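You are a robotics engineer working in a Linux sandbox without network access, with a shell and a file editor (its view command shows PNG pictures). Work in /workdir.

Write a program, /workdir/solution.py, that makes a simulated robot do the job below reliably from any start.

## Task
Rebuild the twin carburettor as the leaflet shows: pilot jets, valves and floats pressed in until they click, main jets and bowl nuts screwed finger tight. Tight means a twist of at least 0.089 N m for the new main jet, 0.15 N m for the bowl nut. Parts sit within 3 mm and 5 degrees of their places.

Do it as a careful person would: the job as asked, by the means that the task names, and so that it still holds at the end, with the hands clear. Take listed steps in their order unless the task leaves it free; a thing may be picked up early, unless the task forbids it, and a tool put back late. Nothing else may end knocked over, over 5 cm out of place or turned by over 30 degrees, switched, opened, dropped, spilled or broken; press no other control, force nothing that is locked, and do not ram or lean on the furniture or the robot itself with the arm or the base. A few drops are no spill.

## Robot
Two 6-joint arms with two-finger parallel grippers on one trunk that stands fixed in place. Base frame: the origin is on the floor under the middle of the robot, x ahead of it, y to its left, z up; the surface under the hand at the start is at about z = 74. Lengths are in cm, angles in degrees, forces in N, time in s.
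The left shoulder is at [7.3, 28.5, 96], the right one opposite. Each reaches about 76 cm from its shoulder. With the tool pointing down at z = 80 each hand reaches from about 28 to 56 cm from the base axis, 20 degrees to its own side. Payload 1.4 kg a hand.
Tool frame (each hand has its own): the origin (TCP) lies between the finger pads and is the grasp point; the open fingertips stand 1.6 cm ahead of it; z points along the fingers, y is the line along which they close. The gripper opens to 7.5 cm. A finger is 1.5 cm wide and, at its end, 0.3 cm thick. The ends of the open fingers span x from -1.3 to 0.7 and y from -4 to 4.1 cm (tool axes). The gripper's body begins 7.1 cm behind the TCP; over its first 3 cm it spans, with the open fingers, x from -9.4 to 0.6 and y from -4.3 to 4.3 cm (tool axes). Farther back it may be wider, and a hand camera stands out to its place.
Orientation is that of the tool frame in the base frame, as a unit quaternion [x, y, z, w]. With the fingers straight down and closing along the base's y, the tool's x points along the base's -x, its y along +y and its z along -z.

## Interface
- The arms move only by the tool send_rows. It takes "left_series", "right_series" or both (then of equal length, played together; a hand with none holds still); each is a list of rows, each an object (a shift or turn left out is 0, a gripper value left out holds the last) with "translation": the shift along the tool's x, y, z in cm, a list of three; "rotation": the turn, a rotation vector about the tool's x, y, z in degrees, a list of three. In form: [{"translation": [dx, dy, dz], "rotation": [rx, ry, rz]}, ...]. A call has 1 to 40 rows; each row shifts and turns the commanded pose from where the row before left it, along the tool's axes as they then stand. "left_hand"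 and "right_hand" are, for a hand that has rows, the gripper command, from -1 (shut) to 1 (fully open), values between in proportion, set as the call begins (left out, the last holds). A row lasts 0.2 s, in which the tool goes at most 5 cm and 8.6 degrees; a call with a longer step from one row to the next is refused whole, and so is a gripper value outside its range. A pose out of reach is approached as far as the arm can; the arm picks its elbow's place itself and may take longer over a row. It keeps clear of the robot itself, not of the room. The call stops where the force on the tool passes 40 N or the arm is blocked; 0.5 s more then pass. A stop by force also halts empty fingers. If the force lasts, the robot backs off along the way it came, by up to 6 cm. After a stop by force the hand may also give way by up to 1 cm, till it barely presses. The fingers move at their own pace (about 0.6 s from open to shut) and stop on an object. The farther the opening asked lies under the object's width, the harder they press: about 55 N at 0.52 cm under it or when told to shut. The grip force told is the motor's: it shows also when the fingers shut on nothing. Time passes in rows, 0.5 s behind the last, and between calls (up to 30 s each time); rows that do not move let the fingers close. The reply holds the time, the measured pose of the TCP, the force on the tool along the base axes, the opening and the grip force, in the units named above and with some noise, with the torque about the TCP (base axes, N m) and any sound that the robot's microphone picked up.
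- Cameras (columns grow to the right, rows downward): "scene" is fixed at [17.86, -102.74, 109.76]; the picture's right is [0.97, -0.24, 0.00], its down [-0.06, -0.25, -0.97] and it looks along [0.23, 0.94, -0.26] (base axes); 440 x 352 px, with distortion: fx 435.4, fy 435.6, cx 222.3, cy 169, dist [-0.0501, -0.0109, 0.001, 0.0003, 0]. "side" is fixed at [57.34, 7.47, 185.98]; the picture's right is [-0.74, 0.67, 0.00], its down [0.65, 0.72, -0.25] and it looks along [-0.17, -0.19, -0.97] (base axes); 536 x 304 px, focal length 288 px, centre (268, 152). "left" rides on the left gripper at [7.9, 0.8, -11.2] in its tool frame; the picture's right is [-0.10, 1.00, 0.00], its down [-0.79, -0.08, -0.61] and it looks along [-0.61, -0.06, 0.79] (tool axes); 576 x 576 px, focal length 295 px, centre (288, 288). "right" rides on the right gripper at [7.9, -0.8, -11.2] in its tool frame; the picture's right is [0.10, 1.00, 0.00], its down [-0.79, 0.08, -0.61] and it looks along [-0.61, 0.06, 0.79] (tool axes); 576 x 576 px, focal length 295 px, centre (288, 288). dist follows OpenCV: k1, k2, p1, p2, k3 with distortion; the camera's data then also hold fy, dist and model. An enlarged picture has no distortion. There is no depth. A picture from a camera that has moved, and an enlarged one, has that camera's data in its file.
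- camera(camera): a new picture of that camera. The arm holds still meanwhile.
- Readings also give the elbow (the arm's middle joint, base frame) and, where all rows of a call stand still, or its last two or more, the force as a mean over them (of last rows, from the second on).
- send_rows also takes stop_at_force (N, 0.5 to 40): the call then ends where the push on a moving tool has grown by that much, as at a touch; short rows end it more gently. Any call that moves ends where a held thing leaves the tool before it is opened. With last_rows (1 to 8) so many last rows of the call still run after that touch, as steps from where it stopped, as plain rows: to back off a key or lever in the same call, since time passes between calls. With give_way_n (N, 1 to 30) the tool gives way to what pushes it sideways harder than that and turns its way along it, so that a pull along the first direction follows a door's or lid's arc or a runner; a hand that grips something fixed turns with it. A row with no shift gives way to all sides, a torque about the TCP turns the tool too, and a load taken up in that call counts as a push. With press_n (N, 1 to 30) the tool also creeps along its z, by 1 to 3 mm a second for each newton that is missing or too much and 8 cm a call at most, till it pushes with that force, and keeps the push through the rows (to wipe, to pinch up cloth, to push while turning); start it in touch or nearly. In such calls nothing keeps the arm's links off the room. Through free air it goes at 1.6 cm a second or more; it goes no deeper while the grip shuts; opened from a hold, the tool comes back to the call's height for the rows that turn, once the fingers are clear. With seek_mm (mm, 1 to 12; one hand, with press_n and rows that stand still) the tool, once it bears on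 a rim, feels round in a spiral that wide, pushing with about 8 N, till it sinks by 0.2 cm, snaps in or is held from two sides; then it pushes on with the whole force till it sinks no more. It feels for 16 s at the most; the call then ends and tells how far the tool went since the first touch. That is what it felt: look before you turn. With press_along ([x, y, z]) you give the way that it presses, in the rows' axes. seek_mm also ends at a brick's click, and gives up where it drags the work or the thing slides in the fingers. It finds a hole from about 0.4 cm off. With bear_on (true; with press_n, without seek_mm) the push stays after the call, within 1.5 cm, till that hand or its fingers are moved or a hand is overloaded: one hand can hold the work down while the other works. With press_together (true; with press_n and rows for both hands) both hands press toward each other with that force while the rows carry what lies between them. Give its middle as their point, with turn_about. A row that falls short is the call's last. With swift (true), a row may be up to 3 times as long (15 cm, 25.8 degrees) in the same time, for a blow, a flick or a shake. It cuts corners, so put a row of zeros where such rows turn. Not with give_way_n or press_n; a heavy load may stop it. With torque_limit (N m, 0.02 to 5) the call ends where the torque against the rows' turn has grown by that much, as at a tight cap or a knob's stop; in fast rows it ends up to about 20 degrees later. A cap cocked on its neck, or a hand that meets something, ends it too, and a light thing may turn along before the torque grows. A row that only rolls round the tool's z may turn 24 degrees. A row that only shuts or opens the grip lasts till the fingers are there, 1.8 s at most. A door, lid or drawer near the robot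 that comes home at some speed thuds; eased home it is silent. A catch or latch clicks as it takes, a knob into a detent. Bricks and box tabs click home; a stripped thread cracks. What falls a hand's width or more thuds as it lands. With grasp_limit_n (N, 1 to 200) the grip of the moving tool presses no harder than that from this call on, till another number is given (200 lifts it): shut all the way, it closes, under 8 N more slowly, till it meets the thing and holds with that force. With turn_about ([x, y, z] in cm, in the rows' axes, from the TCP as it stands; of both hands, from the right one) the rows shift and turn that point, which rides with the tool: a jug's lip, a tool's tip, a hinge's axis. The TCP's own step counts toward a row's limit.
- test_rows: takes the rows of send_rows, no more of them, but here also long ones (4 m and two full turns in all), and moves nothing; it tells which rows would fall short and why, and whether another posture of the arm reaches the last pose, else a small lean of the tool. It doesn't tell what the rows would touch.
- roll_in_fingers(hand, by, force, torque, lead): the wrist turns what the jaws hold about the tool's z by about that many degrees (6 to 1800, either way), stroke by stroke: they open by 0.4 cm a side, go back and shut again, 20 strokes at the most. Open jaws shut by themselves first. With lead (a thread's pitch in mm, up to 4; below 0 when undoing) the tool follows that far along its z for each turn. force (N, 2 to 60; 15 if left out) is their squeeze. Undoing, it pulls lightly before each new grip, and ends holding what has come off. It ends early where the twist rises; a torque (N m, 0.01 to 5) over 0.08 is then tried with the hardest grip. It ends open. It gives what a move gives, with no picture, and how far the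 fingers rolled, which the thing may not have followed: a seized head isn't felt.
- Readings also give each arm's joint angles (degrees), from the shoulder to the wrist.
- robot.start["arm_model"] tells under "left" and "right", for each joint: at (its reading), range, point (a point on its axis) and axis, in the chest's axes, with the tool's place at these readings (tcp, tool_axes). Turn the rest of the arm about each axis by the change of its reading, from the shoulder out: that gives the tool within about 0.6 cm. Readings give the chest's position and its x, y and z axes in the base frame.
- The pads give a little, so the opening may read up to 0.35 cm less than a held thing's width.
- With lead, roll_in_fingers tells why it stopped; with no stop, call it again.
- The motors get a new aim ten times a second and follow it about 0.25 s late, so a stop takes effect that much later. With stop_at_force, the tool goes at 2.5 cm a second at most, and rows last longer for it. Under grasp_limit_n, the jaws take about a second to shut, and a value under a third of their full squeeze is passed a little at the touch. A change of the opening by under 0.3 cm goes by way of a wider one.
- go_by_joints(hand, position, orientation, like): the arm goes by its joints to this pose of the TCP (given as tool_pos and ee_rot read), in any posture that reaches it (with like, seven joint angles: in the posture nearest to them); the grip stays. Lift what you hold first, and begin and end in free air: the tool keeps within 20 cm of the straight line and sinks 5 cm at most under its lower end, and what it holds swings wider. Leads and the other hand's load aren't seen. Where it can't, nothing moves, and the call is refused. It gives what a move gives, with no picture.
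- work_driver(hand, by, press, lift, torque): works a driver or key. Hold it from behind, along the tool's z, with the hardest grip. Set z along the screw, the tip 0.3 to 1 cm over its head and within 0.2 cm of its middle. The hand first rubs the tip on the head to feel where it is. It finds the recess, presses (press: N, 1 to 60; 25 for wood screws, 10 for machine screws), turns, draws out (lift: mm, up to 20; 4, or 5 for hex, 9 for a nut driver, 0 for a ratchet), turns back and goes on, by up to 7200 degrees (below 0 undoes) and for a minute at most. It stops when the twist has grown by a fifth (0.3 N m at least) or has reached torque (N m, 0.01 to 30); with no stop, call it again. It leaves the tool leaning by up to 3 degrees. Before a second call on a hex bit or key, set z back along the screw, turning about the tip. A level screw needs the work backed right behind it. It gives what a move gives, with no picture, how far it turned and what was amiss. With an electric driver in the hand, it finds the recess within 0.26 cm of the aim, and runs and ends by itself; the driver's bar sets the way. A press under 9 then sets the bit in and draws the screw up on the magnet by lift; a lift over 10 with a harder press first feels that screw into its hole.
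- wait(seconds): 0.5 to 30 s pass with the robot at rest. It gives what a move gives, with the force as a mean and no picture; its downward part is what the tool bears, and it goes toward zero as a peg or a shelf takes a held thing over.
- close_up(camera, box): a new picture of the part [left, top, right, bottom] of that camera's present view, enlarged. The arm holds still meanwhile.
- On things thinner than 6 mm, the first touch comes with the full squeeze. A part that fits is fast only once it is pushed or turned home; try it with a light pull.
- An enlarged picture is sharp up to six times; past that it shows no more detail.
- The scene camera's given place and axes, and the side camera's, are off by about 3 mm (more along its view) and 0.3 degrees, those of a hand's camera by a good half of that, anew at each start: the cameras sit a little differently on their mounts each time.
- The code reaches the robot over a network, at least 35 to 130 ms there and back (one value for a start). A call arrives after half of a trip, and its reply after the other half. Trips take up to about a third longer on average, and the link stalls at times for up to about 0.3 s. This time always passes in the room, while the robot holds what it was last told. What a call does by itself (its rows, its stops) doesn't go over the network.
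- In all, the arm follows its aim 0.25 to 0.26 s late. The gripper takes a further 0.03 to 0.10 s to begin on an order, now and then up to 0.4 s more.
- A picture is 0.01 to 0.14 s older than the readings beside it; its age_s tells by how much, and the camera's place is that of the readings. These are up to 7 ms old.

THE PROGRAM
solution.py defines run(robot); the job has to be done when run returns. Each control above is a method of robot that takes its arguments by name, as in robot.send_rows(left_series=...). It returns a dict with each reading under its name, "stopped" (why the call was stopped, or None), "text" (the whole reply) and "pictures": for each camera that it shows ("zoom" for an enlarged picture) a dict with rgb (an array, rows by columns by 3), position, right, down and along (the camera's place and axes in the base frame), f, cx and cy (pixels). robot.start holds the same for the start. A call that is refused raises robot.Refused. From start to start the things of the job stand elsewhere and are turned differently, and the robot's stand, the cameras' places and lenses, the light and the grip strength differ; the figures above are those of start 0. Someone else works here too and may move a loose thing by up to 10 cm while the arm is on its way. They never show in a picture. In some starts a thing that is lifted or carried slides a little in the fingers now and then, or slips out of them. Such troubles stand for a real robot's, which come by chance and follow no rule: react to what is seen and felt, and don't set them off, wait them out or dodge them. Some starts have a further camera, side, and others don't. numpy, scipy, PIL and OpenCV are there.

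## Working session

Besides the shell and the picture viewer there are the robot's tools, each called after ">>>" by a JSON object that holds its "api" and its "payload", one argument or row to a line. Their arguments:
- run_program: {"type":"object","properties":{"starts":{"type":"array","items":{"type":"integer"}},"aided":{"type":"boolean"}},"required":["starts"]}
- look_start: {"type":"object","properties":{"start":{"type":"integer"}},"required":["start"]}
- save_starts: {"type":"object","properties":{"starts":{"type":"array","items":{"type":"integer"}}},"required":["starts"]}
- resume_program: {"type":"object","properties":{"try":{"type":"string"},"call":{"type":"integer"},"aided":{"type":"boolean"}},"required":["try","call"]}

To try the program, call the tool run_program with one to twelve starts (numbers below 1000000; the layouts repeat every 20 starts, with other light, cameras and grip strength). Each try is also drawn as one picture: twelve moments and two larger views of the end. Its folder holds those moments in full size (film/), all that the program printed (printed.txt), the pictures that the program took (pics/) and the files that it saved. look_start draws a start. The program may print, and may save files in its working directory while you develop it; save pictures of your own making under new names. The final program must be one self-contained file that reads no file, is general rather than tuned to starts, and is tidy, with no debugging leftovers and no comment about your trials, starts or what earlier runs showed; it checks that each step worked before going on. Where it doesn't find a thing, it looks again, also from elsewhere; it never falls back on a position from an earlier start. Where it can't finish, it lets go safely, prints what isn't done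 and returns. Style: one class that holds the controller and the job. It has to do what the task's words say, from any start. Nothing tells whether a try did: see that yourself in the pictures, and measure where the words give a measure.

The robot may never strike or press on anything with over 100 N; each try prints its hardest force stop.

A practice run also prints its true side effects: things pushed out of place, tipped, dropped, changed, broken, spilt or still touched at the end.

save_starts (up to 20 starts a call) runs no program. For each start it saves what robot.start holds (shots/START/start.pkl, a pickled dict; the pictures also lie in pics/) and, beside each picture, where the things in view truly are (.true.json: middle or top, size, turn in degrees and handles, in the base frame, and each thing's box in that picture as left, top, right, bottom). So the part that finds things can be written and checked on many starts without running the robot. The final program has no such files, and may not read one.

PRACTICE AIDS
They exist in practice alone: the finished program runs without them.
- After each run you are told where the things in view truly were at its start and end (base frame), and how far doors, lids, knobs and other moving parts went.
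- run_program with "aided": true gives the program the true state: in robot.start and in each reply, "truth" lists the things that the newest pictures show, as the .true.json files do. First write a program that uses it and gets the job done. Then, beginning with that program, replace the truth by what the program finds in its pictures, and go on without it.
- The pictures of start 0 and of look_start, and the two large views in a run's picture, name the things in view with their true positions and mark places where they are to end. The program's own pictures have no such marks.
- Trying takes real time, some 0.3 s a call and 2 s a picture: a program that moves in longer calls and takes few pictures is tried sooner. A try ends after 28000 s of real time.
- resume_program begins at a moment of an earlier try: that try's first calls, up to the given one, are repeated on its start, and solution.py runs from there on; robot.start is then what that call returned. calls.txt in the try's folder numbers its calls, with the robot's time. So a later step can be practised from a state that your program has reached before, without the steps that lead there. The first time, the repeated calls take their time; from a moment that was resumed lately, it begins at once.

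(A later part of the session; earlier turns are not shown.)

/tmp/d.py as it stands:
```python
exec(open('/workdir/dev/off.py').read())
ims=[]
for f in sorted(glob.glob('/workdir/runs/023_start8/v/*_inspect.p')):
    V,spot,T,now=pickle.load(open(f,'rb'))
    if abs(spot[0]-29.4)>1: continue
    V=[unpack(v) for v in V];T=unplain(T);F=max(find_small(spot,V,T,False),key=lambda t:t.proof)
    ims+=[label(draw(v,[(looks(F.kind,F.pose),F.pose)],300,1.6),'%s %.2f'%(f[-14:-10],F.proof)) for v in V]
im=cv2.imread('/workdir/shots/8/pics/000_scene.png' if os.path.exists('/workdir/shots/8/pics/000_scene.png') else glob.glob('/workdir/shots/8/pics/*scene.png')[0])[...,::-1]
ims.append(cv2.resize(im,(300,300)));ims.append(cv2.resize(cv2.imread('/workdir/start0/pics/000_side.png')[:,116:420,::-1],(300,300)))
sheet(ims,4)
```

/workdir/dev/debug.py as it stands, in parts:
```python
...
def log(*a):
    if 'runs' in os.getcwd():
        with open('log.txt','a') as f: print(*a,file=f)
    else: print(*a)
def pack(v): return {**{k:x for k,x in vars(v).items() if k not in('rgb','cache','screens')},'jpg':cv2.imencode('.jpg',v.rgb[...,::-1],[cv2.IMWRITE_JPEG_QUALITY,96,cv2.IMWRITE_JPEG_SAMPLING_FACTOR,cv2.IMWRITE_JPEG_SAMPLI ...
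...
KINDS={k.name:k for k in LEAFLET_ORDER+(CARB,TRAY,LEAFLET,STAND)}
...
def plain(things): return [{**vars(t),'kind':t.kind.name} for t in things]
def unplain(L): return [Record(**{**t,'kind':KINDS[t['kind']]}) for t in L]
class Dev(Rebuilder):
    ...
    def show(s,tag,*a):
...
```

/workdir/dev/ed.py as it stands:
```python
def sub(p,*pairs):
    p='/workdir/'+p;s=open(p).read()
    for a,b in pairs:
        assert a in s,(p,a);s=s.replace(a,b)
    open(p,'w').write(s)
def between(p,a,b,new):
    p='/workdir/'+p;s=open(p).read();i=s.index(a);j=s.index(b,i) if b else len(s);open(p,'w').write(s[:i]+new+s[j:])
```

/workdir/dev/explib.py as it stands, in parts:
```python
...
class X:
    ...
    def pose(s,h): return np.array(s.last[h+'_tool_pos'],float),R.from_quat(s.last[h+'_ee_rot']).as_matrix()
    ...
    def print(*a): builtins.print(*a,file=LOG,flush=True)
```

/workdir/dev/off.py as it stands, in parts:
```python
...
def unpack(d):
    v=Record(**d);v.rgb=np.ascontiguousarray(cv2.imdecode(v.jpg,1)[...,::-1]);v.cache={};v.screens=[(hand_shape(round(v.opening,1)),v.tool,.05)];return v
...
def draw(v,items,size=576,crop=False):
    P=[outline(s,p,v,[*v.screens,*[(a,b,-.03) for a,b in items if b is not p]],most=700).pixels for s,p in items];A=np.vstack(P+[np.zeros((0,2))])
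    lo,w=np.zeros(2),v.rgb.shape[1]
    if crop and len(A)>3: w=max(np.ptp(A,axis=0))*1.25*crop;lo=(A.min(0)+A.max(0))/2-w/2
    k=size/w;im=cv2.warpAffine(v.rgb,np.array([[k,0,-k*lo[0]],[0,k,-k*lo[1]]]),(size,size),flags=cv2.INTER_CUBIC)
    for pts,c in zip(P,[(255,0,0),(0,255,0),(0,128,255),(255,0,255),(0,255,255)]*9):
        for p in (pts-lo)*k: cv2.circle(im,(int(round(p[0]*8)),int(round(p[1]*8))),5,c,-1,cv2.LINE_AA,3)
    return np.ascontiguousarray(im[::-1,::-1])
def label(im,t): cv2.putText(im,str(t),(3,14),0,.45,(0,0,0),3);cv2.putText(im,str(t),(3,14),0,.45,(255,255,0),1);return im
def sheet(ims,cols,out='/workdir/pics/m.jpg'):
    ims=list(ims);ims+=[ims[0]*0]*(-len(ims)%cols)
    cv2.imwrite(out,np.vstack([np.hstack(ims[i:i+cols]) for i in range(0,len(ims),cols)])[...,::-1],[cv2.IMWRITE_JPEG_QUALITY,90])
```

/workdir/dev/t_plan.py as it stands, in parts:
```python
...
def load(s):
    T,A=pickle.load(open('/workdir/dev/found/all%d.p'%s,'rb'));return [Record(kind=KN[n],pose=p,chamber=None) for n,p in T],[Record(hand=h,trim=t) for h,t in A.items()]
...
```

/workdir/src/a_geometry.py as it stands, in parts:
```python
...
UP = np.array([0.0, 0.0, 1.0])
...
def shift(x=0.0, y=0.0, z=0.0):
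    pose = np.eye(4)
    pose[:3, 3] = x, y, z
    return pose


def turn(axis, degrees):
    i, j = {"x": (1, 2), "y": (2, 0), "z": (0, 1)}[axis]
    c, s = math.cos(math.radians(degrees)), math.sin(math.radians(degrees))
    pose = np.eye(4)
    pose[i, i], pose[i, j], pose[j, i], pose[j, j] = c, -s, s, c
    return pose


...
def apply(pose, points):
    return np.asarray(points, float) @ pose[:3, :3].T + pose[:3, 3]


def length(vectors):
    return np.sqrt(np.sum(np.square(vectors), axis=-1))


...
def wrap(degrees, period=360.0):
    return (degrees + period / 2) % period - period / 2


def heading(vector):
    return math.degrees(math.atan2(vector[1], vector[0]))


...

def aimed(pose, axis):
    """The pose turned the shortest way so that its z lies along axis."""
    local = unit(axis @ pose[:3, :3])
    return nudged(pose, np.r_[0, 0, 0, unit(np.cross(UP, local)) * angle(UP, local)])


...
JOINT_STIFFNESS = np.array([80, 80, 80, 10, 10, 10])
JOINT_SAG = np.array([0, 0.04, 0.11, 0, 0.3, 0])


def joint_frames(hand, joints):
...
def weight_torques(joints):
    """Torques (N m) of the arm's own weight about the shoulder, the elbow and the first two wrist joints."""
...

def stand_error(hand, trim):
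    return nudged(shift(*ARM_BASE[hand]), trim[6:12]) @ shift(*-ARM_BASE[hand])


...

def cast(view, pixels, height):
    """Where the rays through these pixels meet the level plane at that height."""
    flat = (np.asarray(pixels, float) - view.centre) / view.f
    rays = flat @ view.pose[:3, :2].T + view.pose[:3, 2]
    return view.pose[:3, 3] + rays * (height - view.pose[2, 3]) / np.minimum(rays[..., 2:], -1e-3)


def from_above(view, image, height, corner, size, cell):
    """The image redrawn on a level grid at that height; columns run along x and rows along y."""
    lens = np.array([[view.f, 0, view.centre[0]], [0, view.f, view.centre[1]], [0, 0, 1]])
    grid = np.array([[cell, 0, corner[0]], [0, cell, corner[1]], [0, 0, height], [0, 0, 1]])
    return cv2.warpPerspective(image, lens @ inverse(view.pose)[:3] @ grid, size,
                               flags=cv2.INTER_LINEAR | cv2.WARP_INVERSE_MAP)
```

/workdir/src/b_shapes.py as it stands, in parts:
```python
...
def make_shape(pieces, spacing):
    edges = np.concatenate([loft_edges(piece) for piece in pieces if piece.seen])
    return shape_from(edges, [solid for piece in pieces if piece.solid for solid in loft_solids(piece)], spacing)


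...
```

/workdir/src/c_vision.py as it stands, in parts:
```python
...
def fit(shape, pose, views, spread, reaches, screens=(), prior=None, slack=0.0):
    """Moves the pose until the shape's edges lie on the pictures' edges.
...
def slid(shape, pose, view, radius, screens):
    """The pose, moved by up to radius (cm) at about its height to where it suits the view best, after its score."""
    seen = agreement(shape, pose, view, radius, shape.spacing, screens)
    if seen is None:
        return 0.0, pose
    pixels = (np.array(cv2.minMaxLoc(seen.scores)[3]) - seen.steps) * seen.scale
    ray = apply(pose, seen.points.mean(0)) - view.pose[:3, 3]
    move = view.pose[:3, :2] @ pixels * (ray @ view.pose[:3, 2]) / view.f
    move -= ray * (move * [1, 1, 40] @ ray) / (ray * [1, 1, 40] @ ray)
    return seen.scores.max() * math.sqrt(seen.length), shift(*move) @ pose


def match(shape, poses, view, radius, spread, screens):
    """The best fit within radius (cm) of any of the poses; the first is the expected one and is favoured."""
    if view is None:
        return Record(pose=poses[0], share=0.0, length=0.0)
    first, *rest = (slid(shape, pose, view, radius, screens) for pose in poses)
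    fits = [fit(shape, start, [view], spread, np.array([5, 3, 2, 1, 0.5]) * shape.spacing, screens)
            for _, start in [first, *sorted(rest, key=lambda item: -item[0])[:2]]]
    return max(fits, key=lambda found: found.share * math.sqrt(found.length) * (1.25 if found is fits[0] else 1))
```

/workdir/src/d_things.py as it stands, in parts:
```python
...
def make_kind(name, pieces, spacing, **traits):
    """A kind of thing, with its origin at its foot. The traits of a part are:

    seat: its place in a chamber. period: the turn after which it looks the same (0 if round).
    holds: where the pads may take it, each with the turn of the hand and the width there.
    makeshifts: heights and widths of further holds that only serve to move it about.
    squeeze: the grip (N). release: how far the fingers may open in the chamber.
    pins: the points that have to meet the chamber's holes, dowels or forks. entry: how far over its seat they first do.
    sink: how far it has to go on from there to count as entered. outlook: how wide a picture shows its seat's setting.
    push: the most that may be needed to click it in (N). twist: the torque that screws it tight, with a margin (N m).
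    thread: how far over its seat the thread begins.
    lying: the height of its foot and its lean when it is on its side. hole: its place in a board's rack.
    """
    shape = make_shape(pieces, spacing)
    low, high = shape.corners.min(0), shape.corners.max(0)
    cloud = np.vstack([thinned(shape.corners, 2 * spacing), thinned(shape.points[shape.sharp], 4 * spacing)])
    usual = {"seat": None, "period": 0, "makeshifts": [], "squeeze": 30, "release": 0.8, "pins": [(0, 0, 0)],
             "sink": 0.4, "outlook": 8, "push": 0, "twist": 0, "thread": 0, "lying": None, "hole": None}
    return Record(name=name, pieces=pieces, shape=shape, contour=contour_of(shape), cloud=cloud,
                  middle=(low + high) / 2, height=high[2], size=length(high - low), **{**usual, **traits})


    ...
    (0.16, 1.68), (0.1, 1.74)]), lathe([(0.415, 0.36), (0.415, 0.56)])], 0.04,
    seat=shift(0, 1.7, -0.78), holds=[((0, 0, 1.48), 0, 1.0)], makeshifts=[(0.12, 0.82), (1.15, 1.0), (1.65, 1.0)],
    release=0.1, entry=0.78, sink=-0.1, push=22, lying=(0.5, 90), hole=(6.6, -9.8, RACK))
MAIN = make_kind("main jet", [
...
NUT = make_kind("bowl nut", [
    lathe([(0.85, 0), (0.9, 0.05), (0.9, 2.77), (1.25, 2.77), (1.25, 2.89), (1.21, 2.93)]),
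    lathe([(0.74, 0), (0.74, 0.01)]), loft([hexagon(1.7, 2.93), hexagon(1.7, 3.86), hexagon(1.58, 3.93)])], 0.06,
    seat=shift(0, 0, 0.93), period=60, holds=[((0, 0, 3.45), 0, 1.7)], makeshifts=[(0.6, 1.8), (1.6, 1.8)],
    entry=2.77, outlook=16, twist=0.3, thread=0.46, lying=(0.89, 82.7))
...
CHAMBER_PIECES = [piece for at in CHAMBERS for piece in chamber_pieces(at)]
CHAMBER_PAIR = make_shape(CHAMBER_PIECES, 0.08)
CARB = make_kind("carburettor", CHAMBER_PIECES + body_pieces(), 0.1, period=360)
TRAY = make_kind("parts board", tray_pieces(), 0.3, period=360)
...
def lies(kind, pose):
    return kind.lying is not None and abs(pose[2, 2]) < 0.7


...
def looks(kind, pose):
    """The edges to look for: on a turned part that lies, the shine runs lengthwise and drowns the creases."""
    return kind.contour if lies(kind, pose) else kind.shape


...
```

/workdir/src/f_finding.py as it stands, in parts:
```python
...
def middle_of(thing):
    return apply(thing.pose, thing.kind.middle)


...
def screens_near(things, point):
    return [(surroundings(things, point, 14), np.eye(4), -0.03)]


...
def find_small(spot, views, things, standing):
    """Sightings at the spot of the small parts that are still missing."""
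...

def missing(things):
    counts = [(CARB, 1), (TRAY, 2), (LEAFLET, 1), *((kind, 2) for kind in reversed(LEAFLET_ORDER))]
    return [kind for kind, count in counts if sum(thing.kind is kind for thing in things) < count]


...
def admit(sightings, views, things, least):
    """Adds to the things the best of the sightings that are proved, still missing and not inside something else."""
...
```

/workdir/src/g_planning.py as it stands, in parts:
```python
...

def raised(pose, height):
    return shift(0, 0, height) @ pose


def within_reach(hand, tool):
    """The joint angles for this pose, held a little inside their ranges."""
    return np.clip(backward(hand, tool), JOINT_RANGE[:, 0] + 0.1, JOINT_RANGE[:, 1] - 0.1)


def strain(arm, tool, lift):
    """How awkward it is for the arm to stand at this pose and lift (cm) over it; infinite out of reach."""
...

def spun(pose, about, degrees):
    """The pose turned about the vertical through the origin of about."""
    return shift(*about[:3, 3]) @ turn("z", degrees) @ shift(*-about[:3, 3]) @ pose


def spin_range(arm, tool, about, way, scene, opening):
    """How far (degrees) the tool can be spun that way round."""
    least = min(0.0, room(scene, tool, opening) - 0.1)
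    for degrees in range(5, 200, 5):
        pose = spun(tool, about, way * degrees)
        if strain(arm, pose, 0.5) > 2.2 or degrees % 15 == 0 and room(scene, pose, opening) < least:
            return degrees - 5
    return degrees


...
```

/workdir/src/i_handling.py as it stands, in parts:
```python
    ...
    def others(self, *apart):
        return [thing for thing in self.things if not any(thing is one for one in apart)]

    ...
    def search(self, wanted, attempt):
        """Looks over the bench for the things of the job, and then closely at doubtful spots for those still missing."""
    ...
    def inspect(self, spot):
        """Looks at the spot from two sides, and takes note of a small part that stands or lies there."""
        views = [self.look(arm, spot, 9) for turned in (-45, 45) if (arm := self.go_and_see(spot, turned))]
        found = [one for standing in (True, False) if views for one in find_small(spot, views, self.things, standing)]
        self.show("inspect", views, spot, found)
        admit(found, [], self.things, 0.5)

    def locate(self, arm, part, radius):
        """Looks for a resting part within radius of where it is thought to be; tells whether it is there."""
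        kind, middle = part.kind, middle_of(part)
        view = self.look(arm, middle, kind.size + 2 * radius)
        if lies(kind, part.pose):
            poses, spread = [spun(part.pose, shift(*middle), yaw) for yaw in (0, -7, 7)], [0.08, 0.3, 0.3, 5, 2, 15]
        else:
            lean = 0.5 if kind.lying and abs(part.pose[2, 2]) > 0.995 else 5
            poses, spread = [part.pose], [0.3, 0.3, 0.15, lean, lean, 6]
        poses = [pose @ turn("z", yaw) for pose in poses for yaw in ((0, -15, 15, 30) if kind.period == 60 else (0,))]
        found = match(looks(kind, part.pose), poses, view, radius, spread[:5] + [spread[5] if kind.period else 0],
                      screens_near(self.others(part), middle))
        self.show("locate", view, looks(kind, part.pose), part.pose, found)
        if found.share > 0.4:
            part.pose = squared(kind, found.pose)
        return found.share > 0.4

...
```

View /workdir/pics/m.jpg

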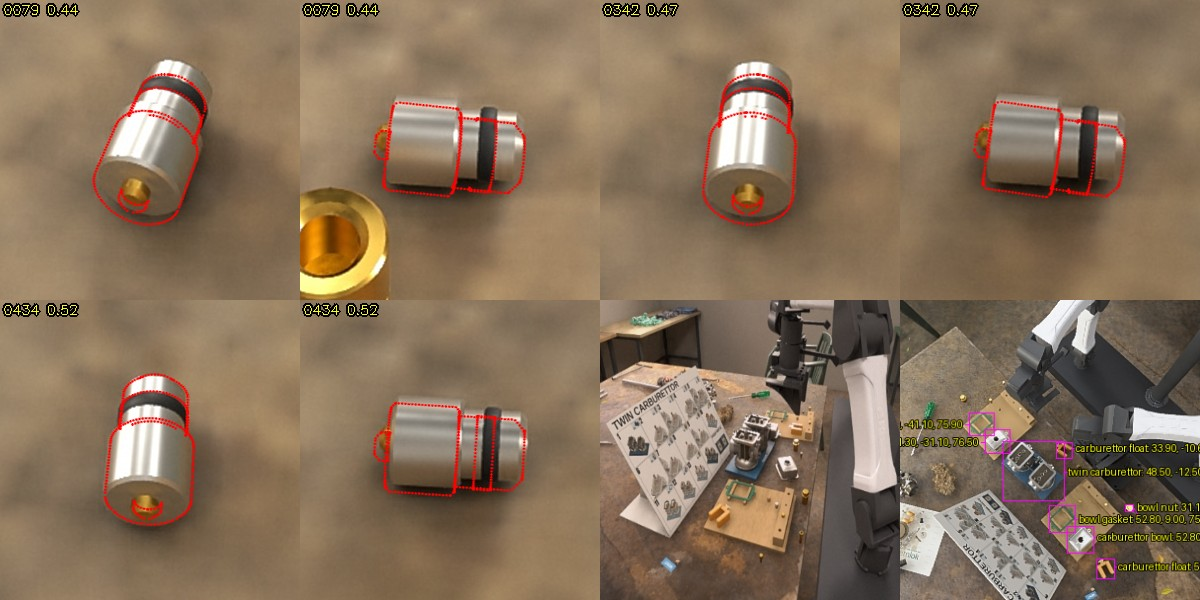

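```bash
cd /workdir && cat > dev/t_lying.py <<'E'
exec(open('/workdir/dev/off.py').read())
def cases(runs):
    C=[]
    for f in sorted(glob.glob('/workdir/runs/%s/v/*_locate.p'%runs)):
        d=pickle.load(open(f,'rb'));k=KINDS[d[4][0]]
        if lies(k,d[1]): C.append((f.split('start')[1][:-9],k,unpack(d[0]),d[1],[t for t in unplain(d[3]) if length((t.pose-d[1])[:3,3])>.01]))
    for f in sorted(glob.glob('/workdir/runs/%s/v/*_inspect.p'%runs)):
        l=[l for l in open(f.split('/v/')[0]+'/log.txt') if l.startswith('%d '%int(f[-14:-10])) and 'INSPECT' in l][0];m=re.search(r'[a-z] (0\.\d\d)',l)
        if not m or float(m[1])<.41: continue
        V,spot,T,now=pickle.load(open(f,'rb'));V=[unpack(v) for v in V];T=unplain(T);F=max(find_small(spot,V,T,False),key=lambda t:t.proof)
        C+=[(f.split('start')[1][:-10]+'i',F.kind,v,F.pose,T) for v in V]
    return C
if __name__=='__main__':
    C=cases(sys.argv[1]);pickle.dump([(a,k.name,pack(v),p,plain(T)) for a,k,v,p,T in C],open('/tmp/ly.p','wb'));print(len(C))
E
python dev/t_lying.py '023_*'; cat > /tmp/e.py <<'E'
exec(open('/workdir/dev/off.py').read())
C=[(a,KINDS[k],unpack(v),p,unplain(T)) for a,k,v,p,T in pickle.load(open('/tmp/ly.p','rb'))]
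def m2(shape,poses,view,radius,spread,screens,reaches):
    first,*rest=(slid(shape,pose,view,radius,screens) for pose in poses)
    fits=[fit(shape,start,[view],spread,np.array(reaches)*shape.spacing,screens) for _,start in [first,*sorted(rest,key=lambda i:-i[0])[:2]]]
    return max(fits,key=lambda f:f.share*math.sqrt(f.length))
ims=[]
for a,k,v,p,T in C:
    if k is NUT and a[-1]=='i' and '0062' not in a: continue
    mid=apply(p,k.middle);sc=screens_near(T,mid);o=''
    flat=shift(*mid)@turn('z',heading(p[:3,2]))@turn('y',k.lying[1])@shift(*-k.middle)
    R=[]
    for shape,base,sp,re_ in((k.contour,[p],[.08,.3,.3,5,2,15*(k.period>0)],[5,3,2,1,.5]),(k.contour,[flat,p],[.08,.3,.3,3,2,15*(k.period>0)],[2.5,2,1.5,1,.5]),(k.shape,[flat,p],[.08,.3,.3,3,2,15*(k.period>0)],[2.5,2,1.5,1,.5])):
        F=m2(shape,[spun(b,shift(*mid),y)@turn('z',z) for b in base for y in(0,-4,4,-8,8) for z in ((0,15,30,45) if k.period else (0,))],v,1.,sp,sc,re_);R.append(F)
        o+=' | %.2f %s %3.0f'%(F.share,apply(F.pose,k.middle)-mid,wrap(heading(F.pose[:3,2])-heading(p[:3,2])))
    print(a,k.name[-4:],o.replace('0.','.'))
    if k is not NUT: ims.append(label(draw(v,[(k.shape,R[2].pose)],220,1.2),a))
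sheet(ims,7)
E
rm -f pics/m.jpg; python /tmp/e.py
```

```text
53
19/v/0074 tube  | .70 [ .23 -.06 -.02]   0 | .70 [ .24 -.06 -.02]   0 | .70 [ .23 -.05 -.  ]   0
19/v/0078 tube  | .67 [-.02  .03  .09]  -0 | .67 [-.02  .04  .1 ]  -0 | .69 [-.02  .02  .07]  -0
19/v/0096 tube  | .68 [ .05  .02 -.12]  -0 | .68 [ .05  .02 -.11]   0 | .63 [ .    .02 -.02]  -0
19/v/0098 tube  | .58 [.24 .13 .04]   5 | .63 [.01 .04 .04]   1 | .53 [ .54  .08 -.06]   2
19/v/0105 tube  | .89 [-.13  .08  .06]   4 | .88 [-.14 -.01  .04]   1 | .89 [-.16  .07  .06]   4
19/v/0200  jet  | .67 [-.06  .13 -.1 ]  -3 | .67 [-.06  .13 -.11]  -3 | .48 [-.07  .12 -.07]  -3
19/v/0208  jet  | .63 [ .05 -.03  .12]  -0 | .63 [ .05 -.03  .12]  -0 | .56 [ .06 -.02  .14]  -0
19/v/0225  jet  | .64 [-.11 -.13  .03]  -1 | .65 [-.11 -.14  .03]  -1 | .60 [-.08 -.11  .07]  -1
19/v/0227  jet  | .65 [ .06 -.07 -.02]   0 | .65 [ .07 -.07 -.04]   0 | .54 [ .06 -.08  .02]   0
19/v/0234  jet  | .64 [-.02 -.04  .02]  -0 | .64 [-.02 -.04  .02]  -0 | .56 [-.02 -.05  .08]  -0
19/v/0291 alve  | .64 [.24 .08 .01]   1 | .64 [ .35  .02 -.04]   1 | .60 [ .32  .04 -.02]   1
19/v/0297 alve  | .62 [ .19 -.03 -.08]  -1 | .68 [.   .08 .03]  -1 | .64 [ .11  .02 -.02]  -1
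19/v/0365 alve  | .63 [ .39  .05 -.05]   1 | .63 [ .37  .06 -.05]   1 | .57 [.29 .1  .  ]   1
19/v/0368 alve  | .60 [ .22 -.06 -.08]  -0 | .58 [ .2  -.05 -.01]  -0 | .63 [ .13 -.01 -.02]  -0
19/v/0386 alve  | .68 [-.17 -.13  .1 ]  -0 | .68 [-.17 -.13  .1 ]  -0 | .47 [-.16  .11  .05]  -1
19/v/0388 alve  | .42 [-.05 -.01  .07]   0 | .55 [-.1  -.    .06]  -0 | .54 [-.1  -.    .12]  -0
19/v/0392 alve  | .57 [-.02  .02  .05]  -0 | .57 [-.02  .02  .06]  -0 | .54 [-.02  .02  .07]  -0
19/v/1108  nut  | .64 [-.05  .02 -.08]   0 | .63 [-.05  .02 -.07]   0 | .60 [-.06  .02  .04]   0
19/v/1115  nut  | .56 [.11 .   .01]  -0 | .56 [.11 .01 .01]  -0 | .58 [.11 .02 .13]  -0
19/v/1149  nut  | .57 [-.12 -.02 -.16]  -2 | .58 [-.13 -.03 -.14]  -2 | .55 [-.15 -.03  .04]  -2
19/v/1208  nut  | .77 [ .03 -.2  -.07]   0 | .76 [ .03 -.2  -.07]   0 | .69 [ .03 -.2  -.05]   0
19/v/1213  nut  | .75 [.04 .01 .03]  -0 | .75 [.04 .01 .04]  -0 | .67 [.04 .01 .05]   0
6/v/0061 tube  | .50 [.08 .52 .03]  -1 | .55 [ .01  .34 -.  ]  -0 | .67 [-.03  .1   .2 ]   0
6/v/0064 tube  | .82 [.04 .28 .2 ]   6 | .83 [ .12 -.07  .15]  -0 | .95 [-.1  -.43  .18]   3
8/v/0436 alve  | .70 [-.04  .04  .16]  -0 | .70 [-.04  .04  .16]  -0 | .64 [-.04  .01  .13]  -0
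8/v/0440 alve  | .74 [.02 .06 .03]  -0 | .74 [.02 .06 .03]   0 | .70 [.02 .05 .01]  -0
8/v/0455 alve  | .71 [-.03  .02  .13]   0 | .71 [-.03  .03  .13]   0 | .69 [-.02  .03  .11]   0
8/v/0458 alve  | .61 [.12 .08 .07]   0 | .61 [.12 .08 .08]   0 | .59 [.12 .08 .11]   0
8/v/0461 alve  | .59 [-.04 -.07  .07]  -0 | .59 [-.04 -.07  .07]  -0 | .55 [-.04 -.07  .09]   0
19/v/0058i tube  | .66 [ .11 -.01 -.03]  -0 | .66 [ .11 -.01 -.03]  -0 | .59 [ .1  -.   -.01]  -0
19/v/0058i tube  | .74 [-.   -.01 -.02]  -0 | .73 [-.   -.01 -.02]  -0 | .70 [-.   -.01 -.  ]   0
19/v/0062i  nut  | .72 [ .   -.07  .06]   0 | .72 [ .   -.07  .06]   0 | .70 [-.   -.06  .08]  -0
19/v/0062i  nut  | .70 [ .01  .06 -.03]  -1 | .67 [-.02  .06 -.01]  -1 | .60 [-.05  .06  .04]   0
19/v/0067i alve  | .63 [ .06 -.07 -.04]   1 | .63 [ .06 -.07 -.04]   1 | .56 [ .04 -.06 -.01]   1
19/v/0067i alve  | .57 [-.01  .06 -.06]  -2 | .57 [-.01  .06 -.05]  -1 | .49 [-.02  .06 -.04]  -1
19/v/0071i  jet  | .59 [ .09 -.06  .03]   1 | .58 [ .09 -.06  .04]   1 | .48 [ .08 -.05  .07]   1
19/v/0071i  jet  | .68 [ .07  .12 -.13]  -2 | .68 [ .07  .12 -.13]  -2 | .57 [ .06  .13 -.11]  -3
19/v/0363i alve  | .62 [ .04 -.02 -.03]   1 | .62 [ .04 -.02 -.03]   1 | .54 [ .01 -.    .02]   2
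19/v/0363i alve  | .57 [ .    .01 -.02]  -2 | .57 [ .    .01 -.02]  -2 | .50 [ .01  .01 -.02]  -1
6/v/0059i tube  | .75 [.05 .12 .06]  -0 | .75 [.05 .12 .06]  -0 | .64 [.05 .12 .07]  -0
6/v/0059i tube  | .66 [-.   -.02  .01]  -1 | .65 [-.   -.01 -.01]  -1 | .63 [ .01 -.05  .06]  -0
8/v/0079i alve  | .44 [-.01  .04  .04]   1 | .54 [-.03 -.07  .13]  -2 | .54 [-.02 -.09  .1 ]  -3
8/v/0079i alve  | .45 [ .15  .02 -.03]   3 | .45 [ .15  .02 -.04]   3 | .40 [ .08 -.01  .07]  -0
8/v/0342i alve  | .52 [-.02  .07  .03]  -0 | .63 [-.02 -.02  .14]  -0 | .61 [-.01 -.04  .12]  -0
8/v/0342i alve  | .50 [ .16  .01 -.  ]   5 | .52 [ .1  -.03  .09]   1 | .48 [ .1  -.03  .1 ]   1
8/v/0434i alve  | .66 [.02 .06 .06]  -0 | .66 [.02 .06 .06]  -0 | .63 [.02 .05 .05]  -0
8/v/0434i alve  | .50 [ .09 -.04  .04]   2 | .51 [ .09 -.05  .04]   1 | .45 [ .08 -.05  .05]   1
```

View /workdir/pics/m.jpg

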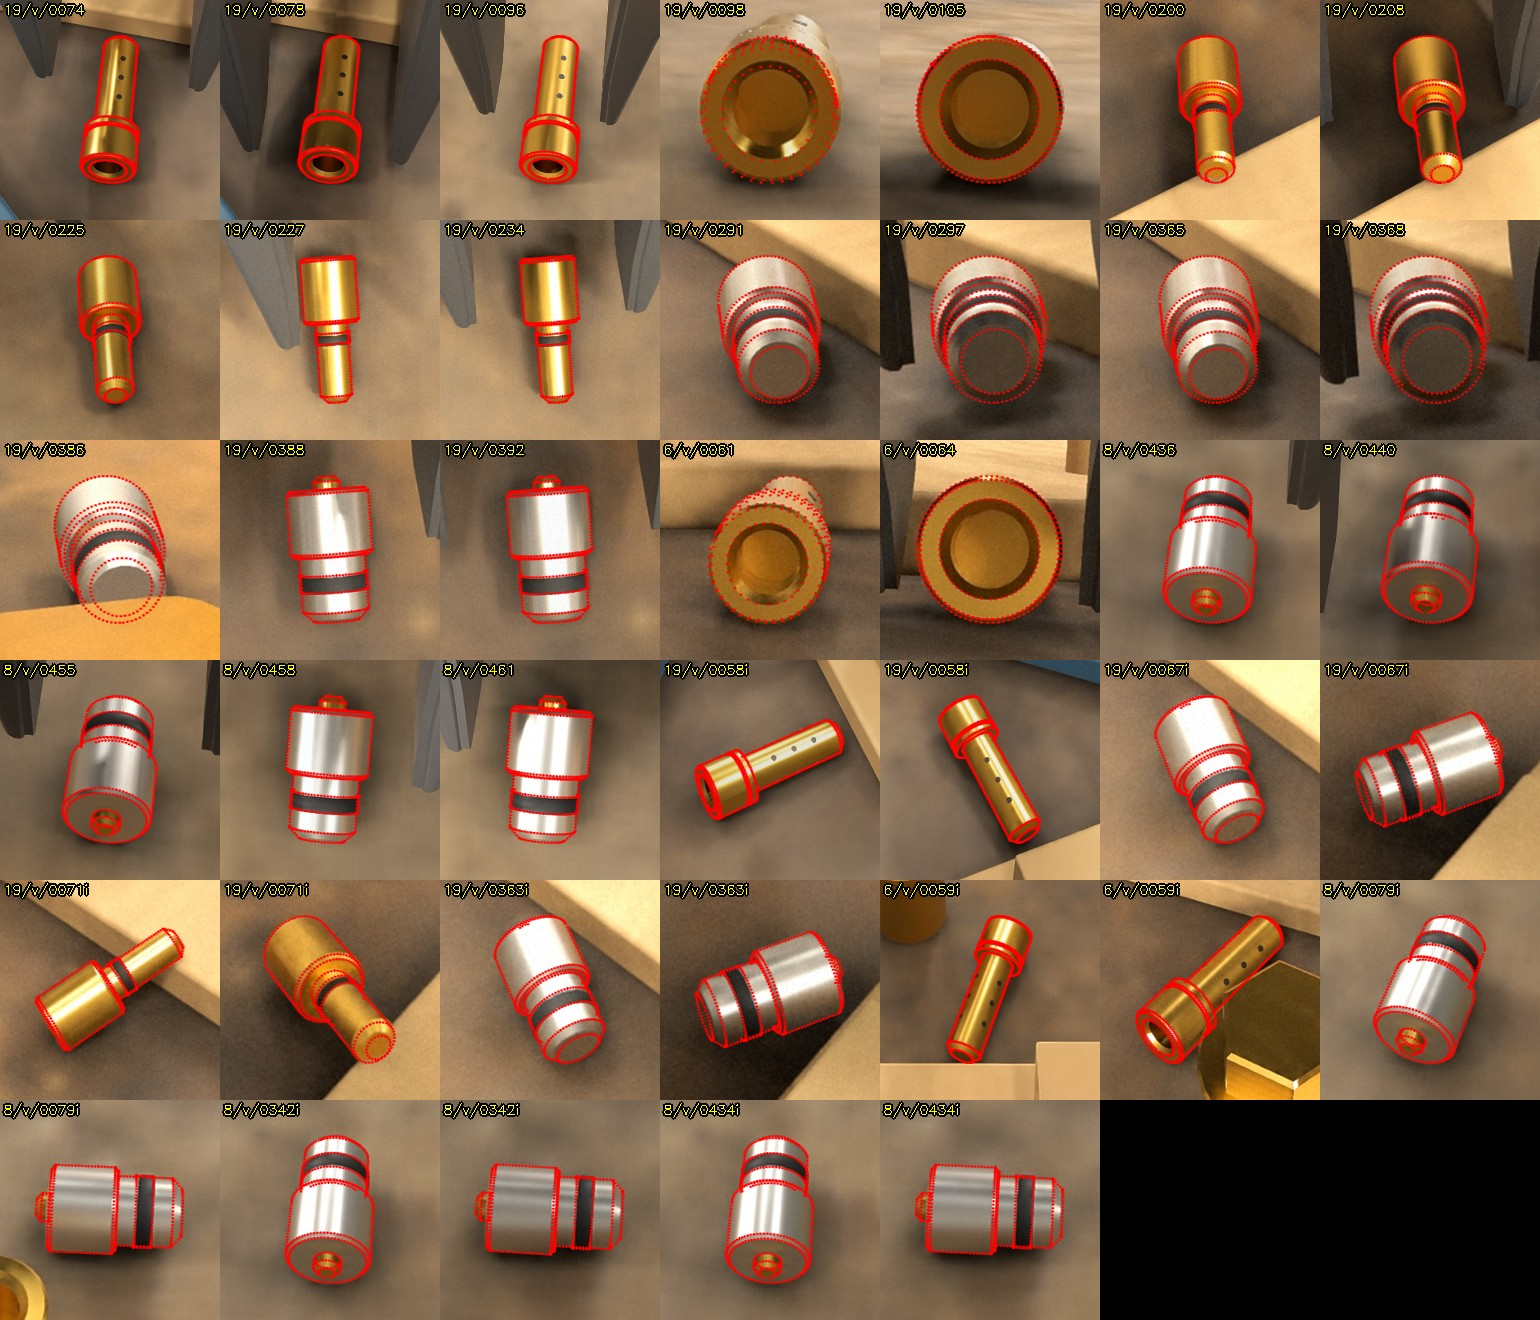

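```bash
cd /workdir && python - <<'E'
exec(open('dev/ed.py').read())
sub('src/a_geometry.py',("JOINT_SAG = np.array([0, 0.04, 0.11, 0, 0.3, 0])\n","JOINT_SAG = np.array([0, 0.04, 0.11, 0, 0.3, 0])\nJOINT_DRAG = np.array([0.12, 0.06, 0.25, 0.16, 0.17, 0.16])\n"),
("def stand_error(",'''def dragged(lag, joints, move):
    """How far friction keeps the joints behind their command, once they have been urged on by move."""
    most = np.radians(JOINT_DRAG + abs(weight_torques(joints)) * [0, 0.03, 0, 0, 0, 0])
    return np.clip(lag + move, -most, most)


def stand_error('''),
("def aimed(pose, axis):",'''def raised(pose, height):
    return shift(0, 0, height) @ pose


def spun(pose, about, degrees):
    """The pose turned about the vertical through the origin of about."""
    return shift(*about[:3, 3]) @ turn("z", degrees) @ shift(*-about[:3, 3]) @ pose


def aimed(pose, axis):'''))
between('src/a_geometry.py','def cast(','def from_above','')
between('src/g_planning.py','def raised(','def within_reach','')
between('src/g_planning.py','def spun(','def spin_range','')
sub('src/d_things.py',("CHAMBER_PAIR = make_shape(CHAMBER_PIECES, 0.08)\n",""),
("holds=[((0, 0, 1.48), 0, 1.0)], makeshifts=[(0.12, 0.82), (1.15, 1.0), (1.65, 1.0)],\n    release=0.1, entry","holds=[((x, 0, 1.52), 0, 1.0) for x in (0, -0.13, 0.13)],\n    makeshifts=[(0.12, 0.82), (1.15, 1.0), (1.65, 1.0)],\n    release=0.1, graze=0.01, entry"),
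('"release": 0.8, "pins": [(0, 0, 0)],\n             "sink"','"release": 0.8, "graze": 0.15,\n             "pins": [(0, 0, 0)], "sink"'),
("    pins: the points","    graze: how far the hand's outline, which is drawn generously, may overlap the chamber's at the seat.\n    pins: the points"))
sub('src/c_vision.py',("    move -= ray * (move * [1, 1, 40] @ ray) / (ray * [1, 1, 40] @ ray)\n","    weighted = ray * [1, 1, 4 + 30 * move @ move]\n    move -= ray * (move @ weighted) / (ray @ weighted)\n"),
("""np.array([5, 3, 2, 1, 0.5]) * shape.spacing, screens)
            for _, start in [first, *sorted(rest, key=lambda item: -item[0])[:2]]]
    return max(fits, key=lambda found: found.share * math.sqrt(found.length) * (1.25 if found is fits[0] else 1))""",
"""np.geomspace(reach, 0.5, 5) * shape.spacing, screens)
            for _, start in [first, *sorted(rest, key=lambda item: -item[0])[:2]] for reach in (2.5, 5)]
    return fits[np.argmax([found.share * math.sqrt(found.length) * (favour if i < 2 else 1)
                           for i, found in enumerate(fits)])]"""),
("spread, screens):\n    \"\"\"The best fit within radius (cm) of any of the poses; the first is the expected one and is favoured.","spread, screens, favour=1.05):\n    \"\"\"The best fit within radius (cm) of any of the poses; the first is the expected one and is favoured."))
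sub('src/f_finding.py',("def missing(things):",'''def find_again(part, view, radius, screens):
    """The fit of a resting part to an enlarged view, within radius of where it is thought to be."""
    kind, middle = part.kind, shift(*middle_of(part))
    if lies(kind, part.pose):
        flat = middle @ turn("z", heading(part.pose[:3, 2])) @ turn("y", kind.lying[1]) @ shift(*-kind.middle)
        poses = [spun(pose, middle, yaw) for pose in (flat, part.pose) for yaw in (0, -4, 4, -8, 8)]
        spread = [0.08, 0.3, 0.3, 3, 2, 15]
    else:
        lean = 0.5 if kind.lying and abs(part.pose[2, 2]) > 0.995 else 5
        poses, spread = [aimed(part.pose, UP * part.pose[2, 2]) if lean < 1 else part.pose], [0.3, 0.3, 0.15, lean, lean, 6]
    poses = [pose @ turn("z", yaw) for pose in poses for yaw in ((0, -15, 15, 30) if kind.period == 60 else (0,))]
    return match(looks(kind, part.pose), poses, view, radius, spread[:5] + [spread[5] if kind.period else 0], screens)


def find_closely(spot, views, things):
    """Sightings at the spot in enlarged views; each view gives its own proof, as their aims differ a little."""
    found = [one for standing in (True, False) for one in find_small(spot, views, things, standing)]
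    found = [one for one in sorted(found, key=lambda one: -one.proof)[:4] if one.proof > 0.3]
    for one in found:
        fits = [find_again(one, view, 0.3, screens_near(things, spot)) for view in views]
        one.proof = (one.proof + 2 * np.average([f.share for f in fits], weights=[f.length + 0.01 for f in fits])) / 3
    return found


def missing(things):'''))
sub('src/i_handling.py',("found = [one for standing in (True, False) if views for one in find_small(spot, views, self.things, standing)]","found = find_closely(spot, views, self.things) if views else []"),("admit(found, [], self.things, 0.5)","admit(found, [], self.things, 0.45)"))
between('src/i_handling.py','        if lies(kind, part.pose):\n            poses, spread','        self.show("locate"','        found = find_again(part, view, radius, screens_near(self.others(part), middle))\n')
sub('src/i_handling.py',("screens_near(self.others(part), middle))\n            self.show(\"held\"","screens_near(self.others(part), middle), 1.25)\n            self.show(\"held\""))
E
cat > dev/t_insp.py <<'E'
exec(open('/workdir/dev/off.py').read())
n=0
for f in sorted(glob.glob('/workdir/runs/%s/v/*_inspect.p'%sys.argv[1])):
    V,spot,T,now=pickle.load(open(f,'rb'));V=[unpack(v) for v in V];T=unplain(T);n+=1
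    F=sorted(find_closely(spot,V,T),key=lambda t:-t.proof) if V else []
    if F: print(f.split('start')[1][:-10],spot.round(1),*['%s %.2f %s;'%(t.kind.name[-4:],t.proof,t.pose[:3,2].round(1)) for t in F])
print(n)
E
time python dev/t_insp.py '023_*' | sed 's/  */ /g;s/\b0\././g'
```

```text
1/v/0337 [ 63. -49.2 74.6] alve .33 [.8 .6 . ];
1/v/0345 [ 60.9 -51. 74.6] alve .42 [ .9 .4 -.3]; alve .35 [.8 .5 . ];
19/v/0058 [ 41.1 -17.7 74.6] tube .66 [-.1 1. .1]; tube .65 [-.1 1. .1]; jet .43 [-.1 1. -. ]; jet .42 [ .2 -1. -.1];
19/v/0062 [ 46.5 -50.1 76.2] nut .68 [. 1. .1]; nut .68 [. 1. .1];
19/v/0067 [43.5 30.6 74.6] alve .58 [ .9 -.5 . ]; alve .58 [ .9 -.5 . ]; alve .58 [ .9 -.5 . ]; jet .32 [ .8 -.6 . ];
19/v/0071 [50.1 30.3 74.6] jet .59 [ .4 .9 -.2]; jet .56 [ .4 .9 -.2]; jet .37 [-.2 -1. . ];
19/v/0358 [ 46.8 -50.1 76.2] nut .68 [. 1. .1]; nut .68 [. 1. .1]; nut .57 [-.1 1. .2];
19/v/0363 [43.8 30.9 74.6] alve .58 [ .9 -.5 . ]; alve .58 [ .9 -.5 . ]; alve .54 [ .8 -.5 .2];
19/v/0748 [ 47.1 -50.1 76.2] nut .67 [. 1. .1]; nut .67 [. 1. .1]; nut .66 [. 1. .1];
19/v/1206 [ 41.4 -43.5 76.2] nut .68 [-.7 -.7 .1]; nut .68 [-.7 -.7 .1]; nut .68 [-.7 -.7 .1];
5/v/1037 [ 69.6 -38.1 75.4] nut .33 [-.3 .9 .1]; nut .30 [ . -1. .1];
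6/v/0059 [40.2 2.4 74.6] tube .69 [-.3 -.9 .1]; tube .61 [-.4 -.9 .1];
6/v/0387 [ 61.8 -21.9 75.4] tube .34 [-.1 -1. . ];
8/v/0071 [ 70.8 -34.8 74.6] alve .36 [1. .2 . ]; alve .32 [ 1. -.1 -. ];
8/v/0079 [ 29.4 -51.3 74.6] alve .48 [-.1 1. .1]; alve .47 [-.1 1. .1];
8/v/0087 [ 69. -28.8 74.6] alve .34 [ .5 -.9 -. ]; alve .33 [ .7 -.7 -.1]; alve .30 [ .4 -.9 -.1]; alve .29 [ .8 -.6 -.1];
8/v/0342 [ 29.4 -51.3 74.6] alve .54 [-.1 1. .1]; alve .54 [-.1 1. .1];
8/v/0350 [ 66. -24.3 74.6] alve .37 [.6 .8 . ]; alve .36 [ .8 .6 -.1]; alve .32 [ .8 .6 -.2];
8/v/0364 [ 58.5 -59.4 74.6] alve .31 [ .8 .5 -. ];
8/v/0424 [ 66.9 -31.2 74.6] alve .32 [ .2 -1. . ];
8/v/0434 [ 29.4 -51.3 74.6] alve .56 [-.1 1. . ];
75
real	0m16.352s
user	0m15.920s
sys	0m0.400s
```

```bash
cd /workdir && dev/lg 023 1 275 277; dev/lg 023 1 395 431 | grep -v INSP; dev/lg 023 6 280 297 | tail -6; cat > /tmp/d.py <<'E'
exec(open('/workdir/dev/off.py').read())
ims=[]
for f in ('1/v/0345','8/v/0350','8/v/0071'):
    V,spot,T,now=pickle.load(open('/workdir/runs/023_start%s_inspect.p'%f,'rb'))
    V=[unpack(v) for v in V];T=unplain(T);F=max(find_closely(spot,V,T),key=lambda t:t.proof)
    ims+=[label(draw(v,[(looks(F.kind,F.pose),F.pose)],300,3),'%s %.2f'%(f,F.proof)) for v in V[:1]]
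for f in ('1/v/0277_locate','1/v/0408_held','1/v/0431_locate','6/v/0296_carb','6/v/0297_carb'): ims.append(label(cv2.resize(cv2.imread('/workdir/runs/023_start%s.jpg'%f)[...,::-1],(300,300)),f))
sheet(ims,4)
E
rm -f pics/m.jpg; python /tmp/d.py
```

```text
275 t466 FOUND [] []
275 t466 PLAN [48.9 3.2 85.3] up 1.00 [l 32/.11>30/.01 c19 @[48.9 3.2 84.2]]
277 t492 locate [. . .] [. . .] share .00 len .0
277 t492 SETBACK the float valve is not where it was
395 t731 held [-.01 -. . ] [ .4 .5 -. ] share .65 len 14.9
398 t733 carb [-.05 -.1 -.19] [-.1 -.3 -.1] share .74 len 102.4
402 t737 hover [ .34 -.24] h 1.61 tilt 1.1 F [-2.6, -2.2, 14.0] Tz .0 op .86
403 t739 lower 0 [ .28 -.2 ] h 1.61 tilt 1.2 F [-1.1, -.9, 13.8] Tz -.04 op .86
404 t741 lower 1.7 [ .2 -.1] h 1.47 tilt .9 F [-.7, -1.0, 16.4] Tz .0 op .86
405 t743 lower 3.4 [-.06 .14] h 1.22 tilt .3 F [-1.8, .0, 17.1] Tz .0 op .86
406 t745 lower 3.4 [-.07 .11] h 1.23 tilt .3 F [-.1, .0, 19.4] Tz -.04 op .86
408 t747 held [-.02 -.02 .04] [1.2 2.4 . ] share .64 len 15.0
409 t747 carb [-.13 -.13 -.14] [-.3 -.3 -.1] share .74 len 99.8
413 t751 hover [ .16 -.01] h 1.48 tilt .6 F [-.5, .8, 16.7] Tz -.01 op .86
414 t752 lower 0 [.19 .02] h 1.45 tilt .6 F [-1.3, -.2, 16.9] Tz -.01 op .86
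415 t755 lower 1.7 [.18 .08] h 1.31 tilt .9 F [-2.2, .4, 18.7] Tz -.06 op .86
416 t757 lower 3.4 [ .74 -.05] h .30 tilt 1.8 F [-.1, 3.0, 17.9] Tz .01 op .90
417 t759 press 4 [.8 .01] h -.03 tilt 2.1 F [-.78, 1.86, 18.55] Tz .05 op .86
 # 418 send_rows stopped in row 10 (right hand): the arm was blocked (hand on something outside); the commanded pose is now the measured one ['stops so far: 1']
418 t762 SETBACK stopped in row 10 (right hand): the arm was blocked (hand on something outside); the commanded pose is now the measured one
 # 419 send_rows None ['stops so far: 1']
 # 420 send_rows None ['stops so far: 1']
 # 421 send_rows None ['stops so far: 1']
 # 422 send_rows None ['stops so far: 1']
 # 423 send_rows None ['stops so far: 1']
423 t774 lower 0 [-.18 -.02] h .08 tilt .2 F [-.5, -.1, .3] Tz -.02 op .86
 # 424 send_rows None ['stops so far: 1']
424 t775 lower 0 [-.19 -.04] h -.53 tilt .4 F [-.4, -.7, -.3] Tz .01 op .86
 # 425 send_rows None ['stops so far: 1']
425 t776 lower 0 [.13 .08] h -.84 tilt .4 F [.0, -.6, .8] Tz -.02 op .86
 # 426 send_rows None ['stops so far: 1']
426 t778 lower 0 [.27 .13] h -.86 tilt .7 F [-.6, -.8, 2.0] Tz .0 op .86
 # 427 send_rows None ['stops so far: 1']
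427 t781 lower 1.7 [.22 .13] h -.94 tilt .3 F [-1.7, -1.2, 6.2] Tz .02 op .86
 # 428 send_rows None ['stops so far: 1']
 # 429 send_rows None ['stops so far: 1']
 # 430 send_rows None ['stops so far: 1']
430 t785 rose [-.09 -.27 2.12] 1.76
431 t785 locate [.64 .95 . ] [-.1 .1 -. ] share .22 len 18.7
431 t785 SETBACK the float valve did not stay where it was put
431 t785 END 4 cpu 92.39 mem 246
290 t563 lower 1.7 [ .25 -.08] h 2.84 tilt 1.1 F [-.2, .2, 12.9] Tz .03 op .97
291 t565 lower 3.4 [ .2 -.13] h 2.79 tilt 1.1 F [-.1, -1.3, 14.4] Tz -.01 op .97
293 t568 held [-.13 -.07 -.01] [-.2 17.3 . ] share .54 len 15.6
296 t570 carb [-.44 -.19 .06] [ .4 -.3 -.9] share .38 len 121.0
297 t570 carb [-.66 -.23 .11] [ .3 -.3 -1.5] share .38 len 161.2
297 t570 SETBACK the carburettor is not where it was
```

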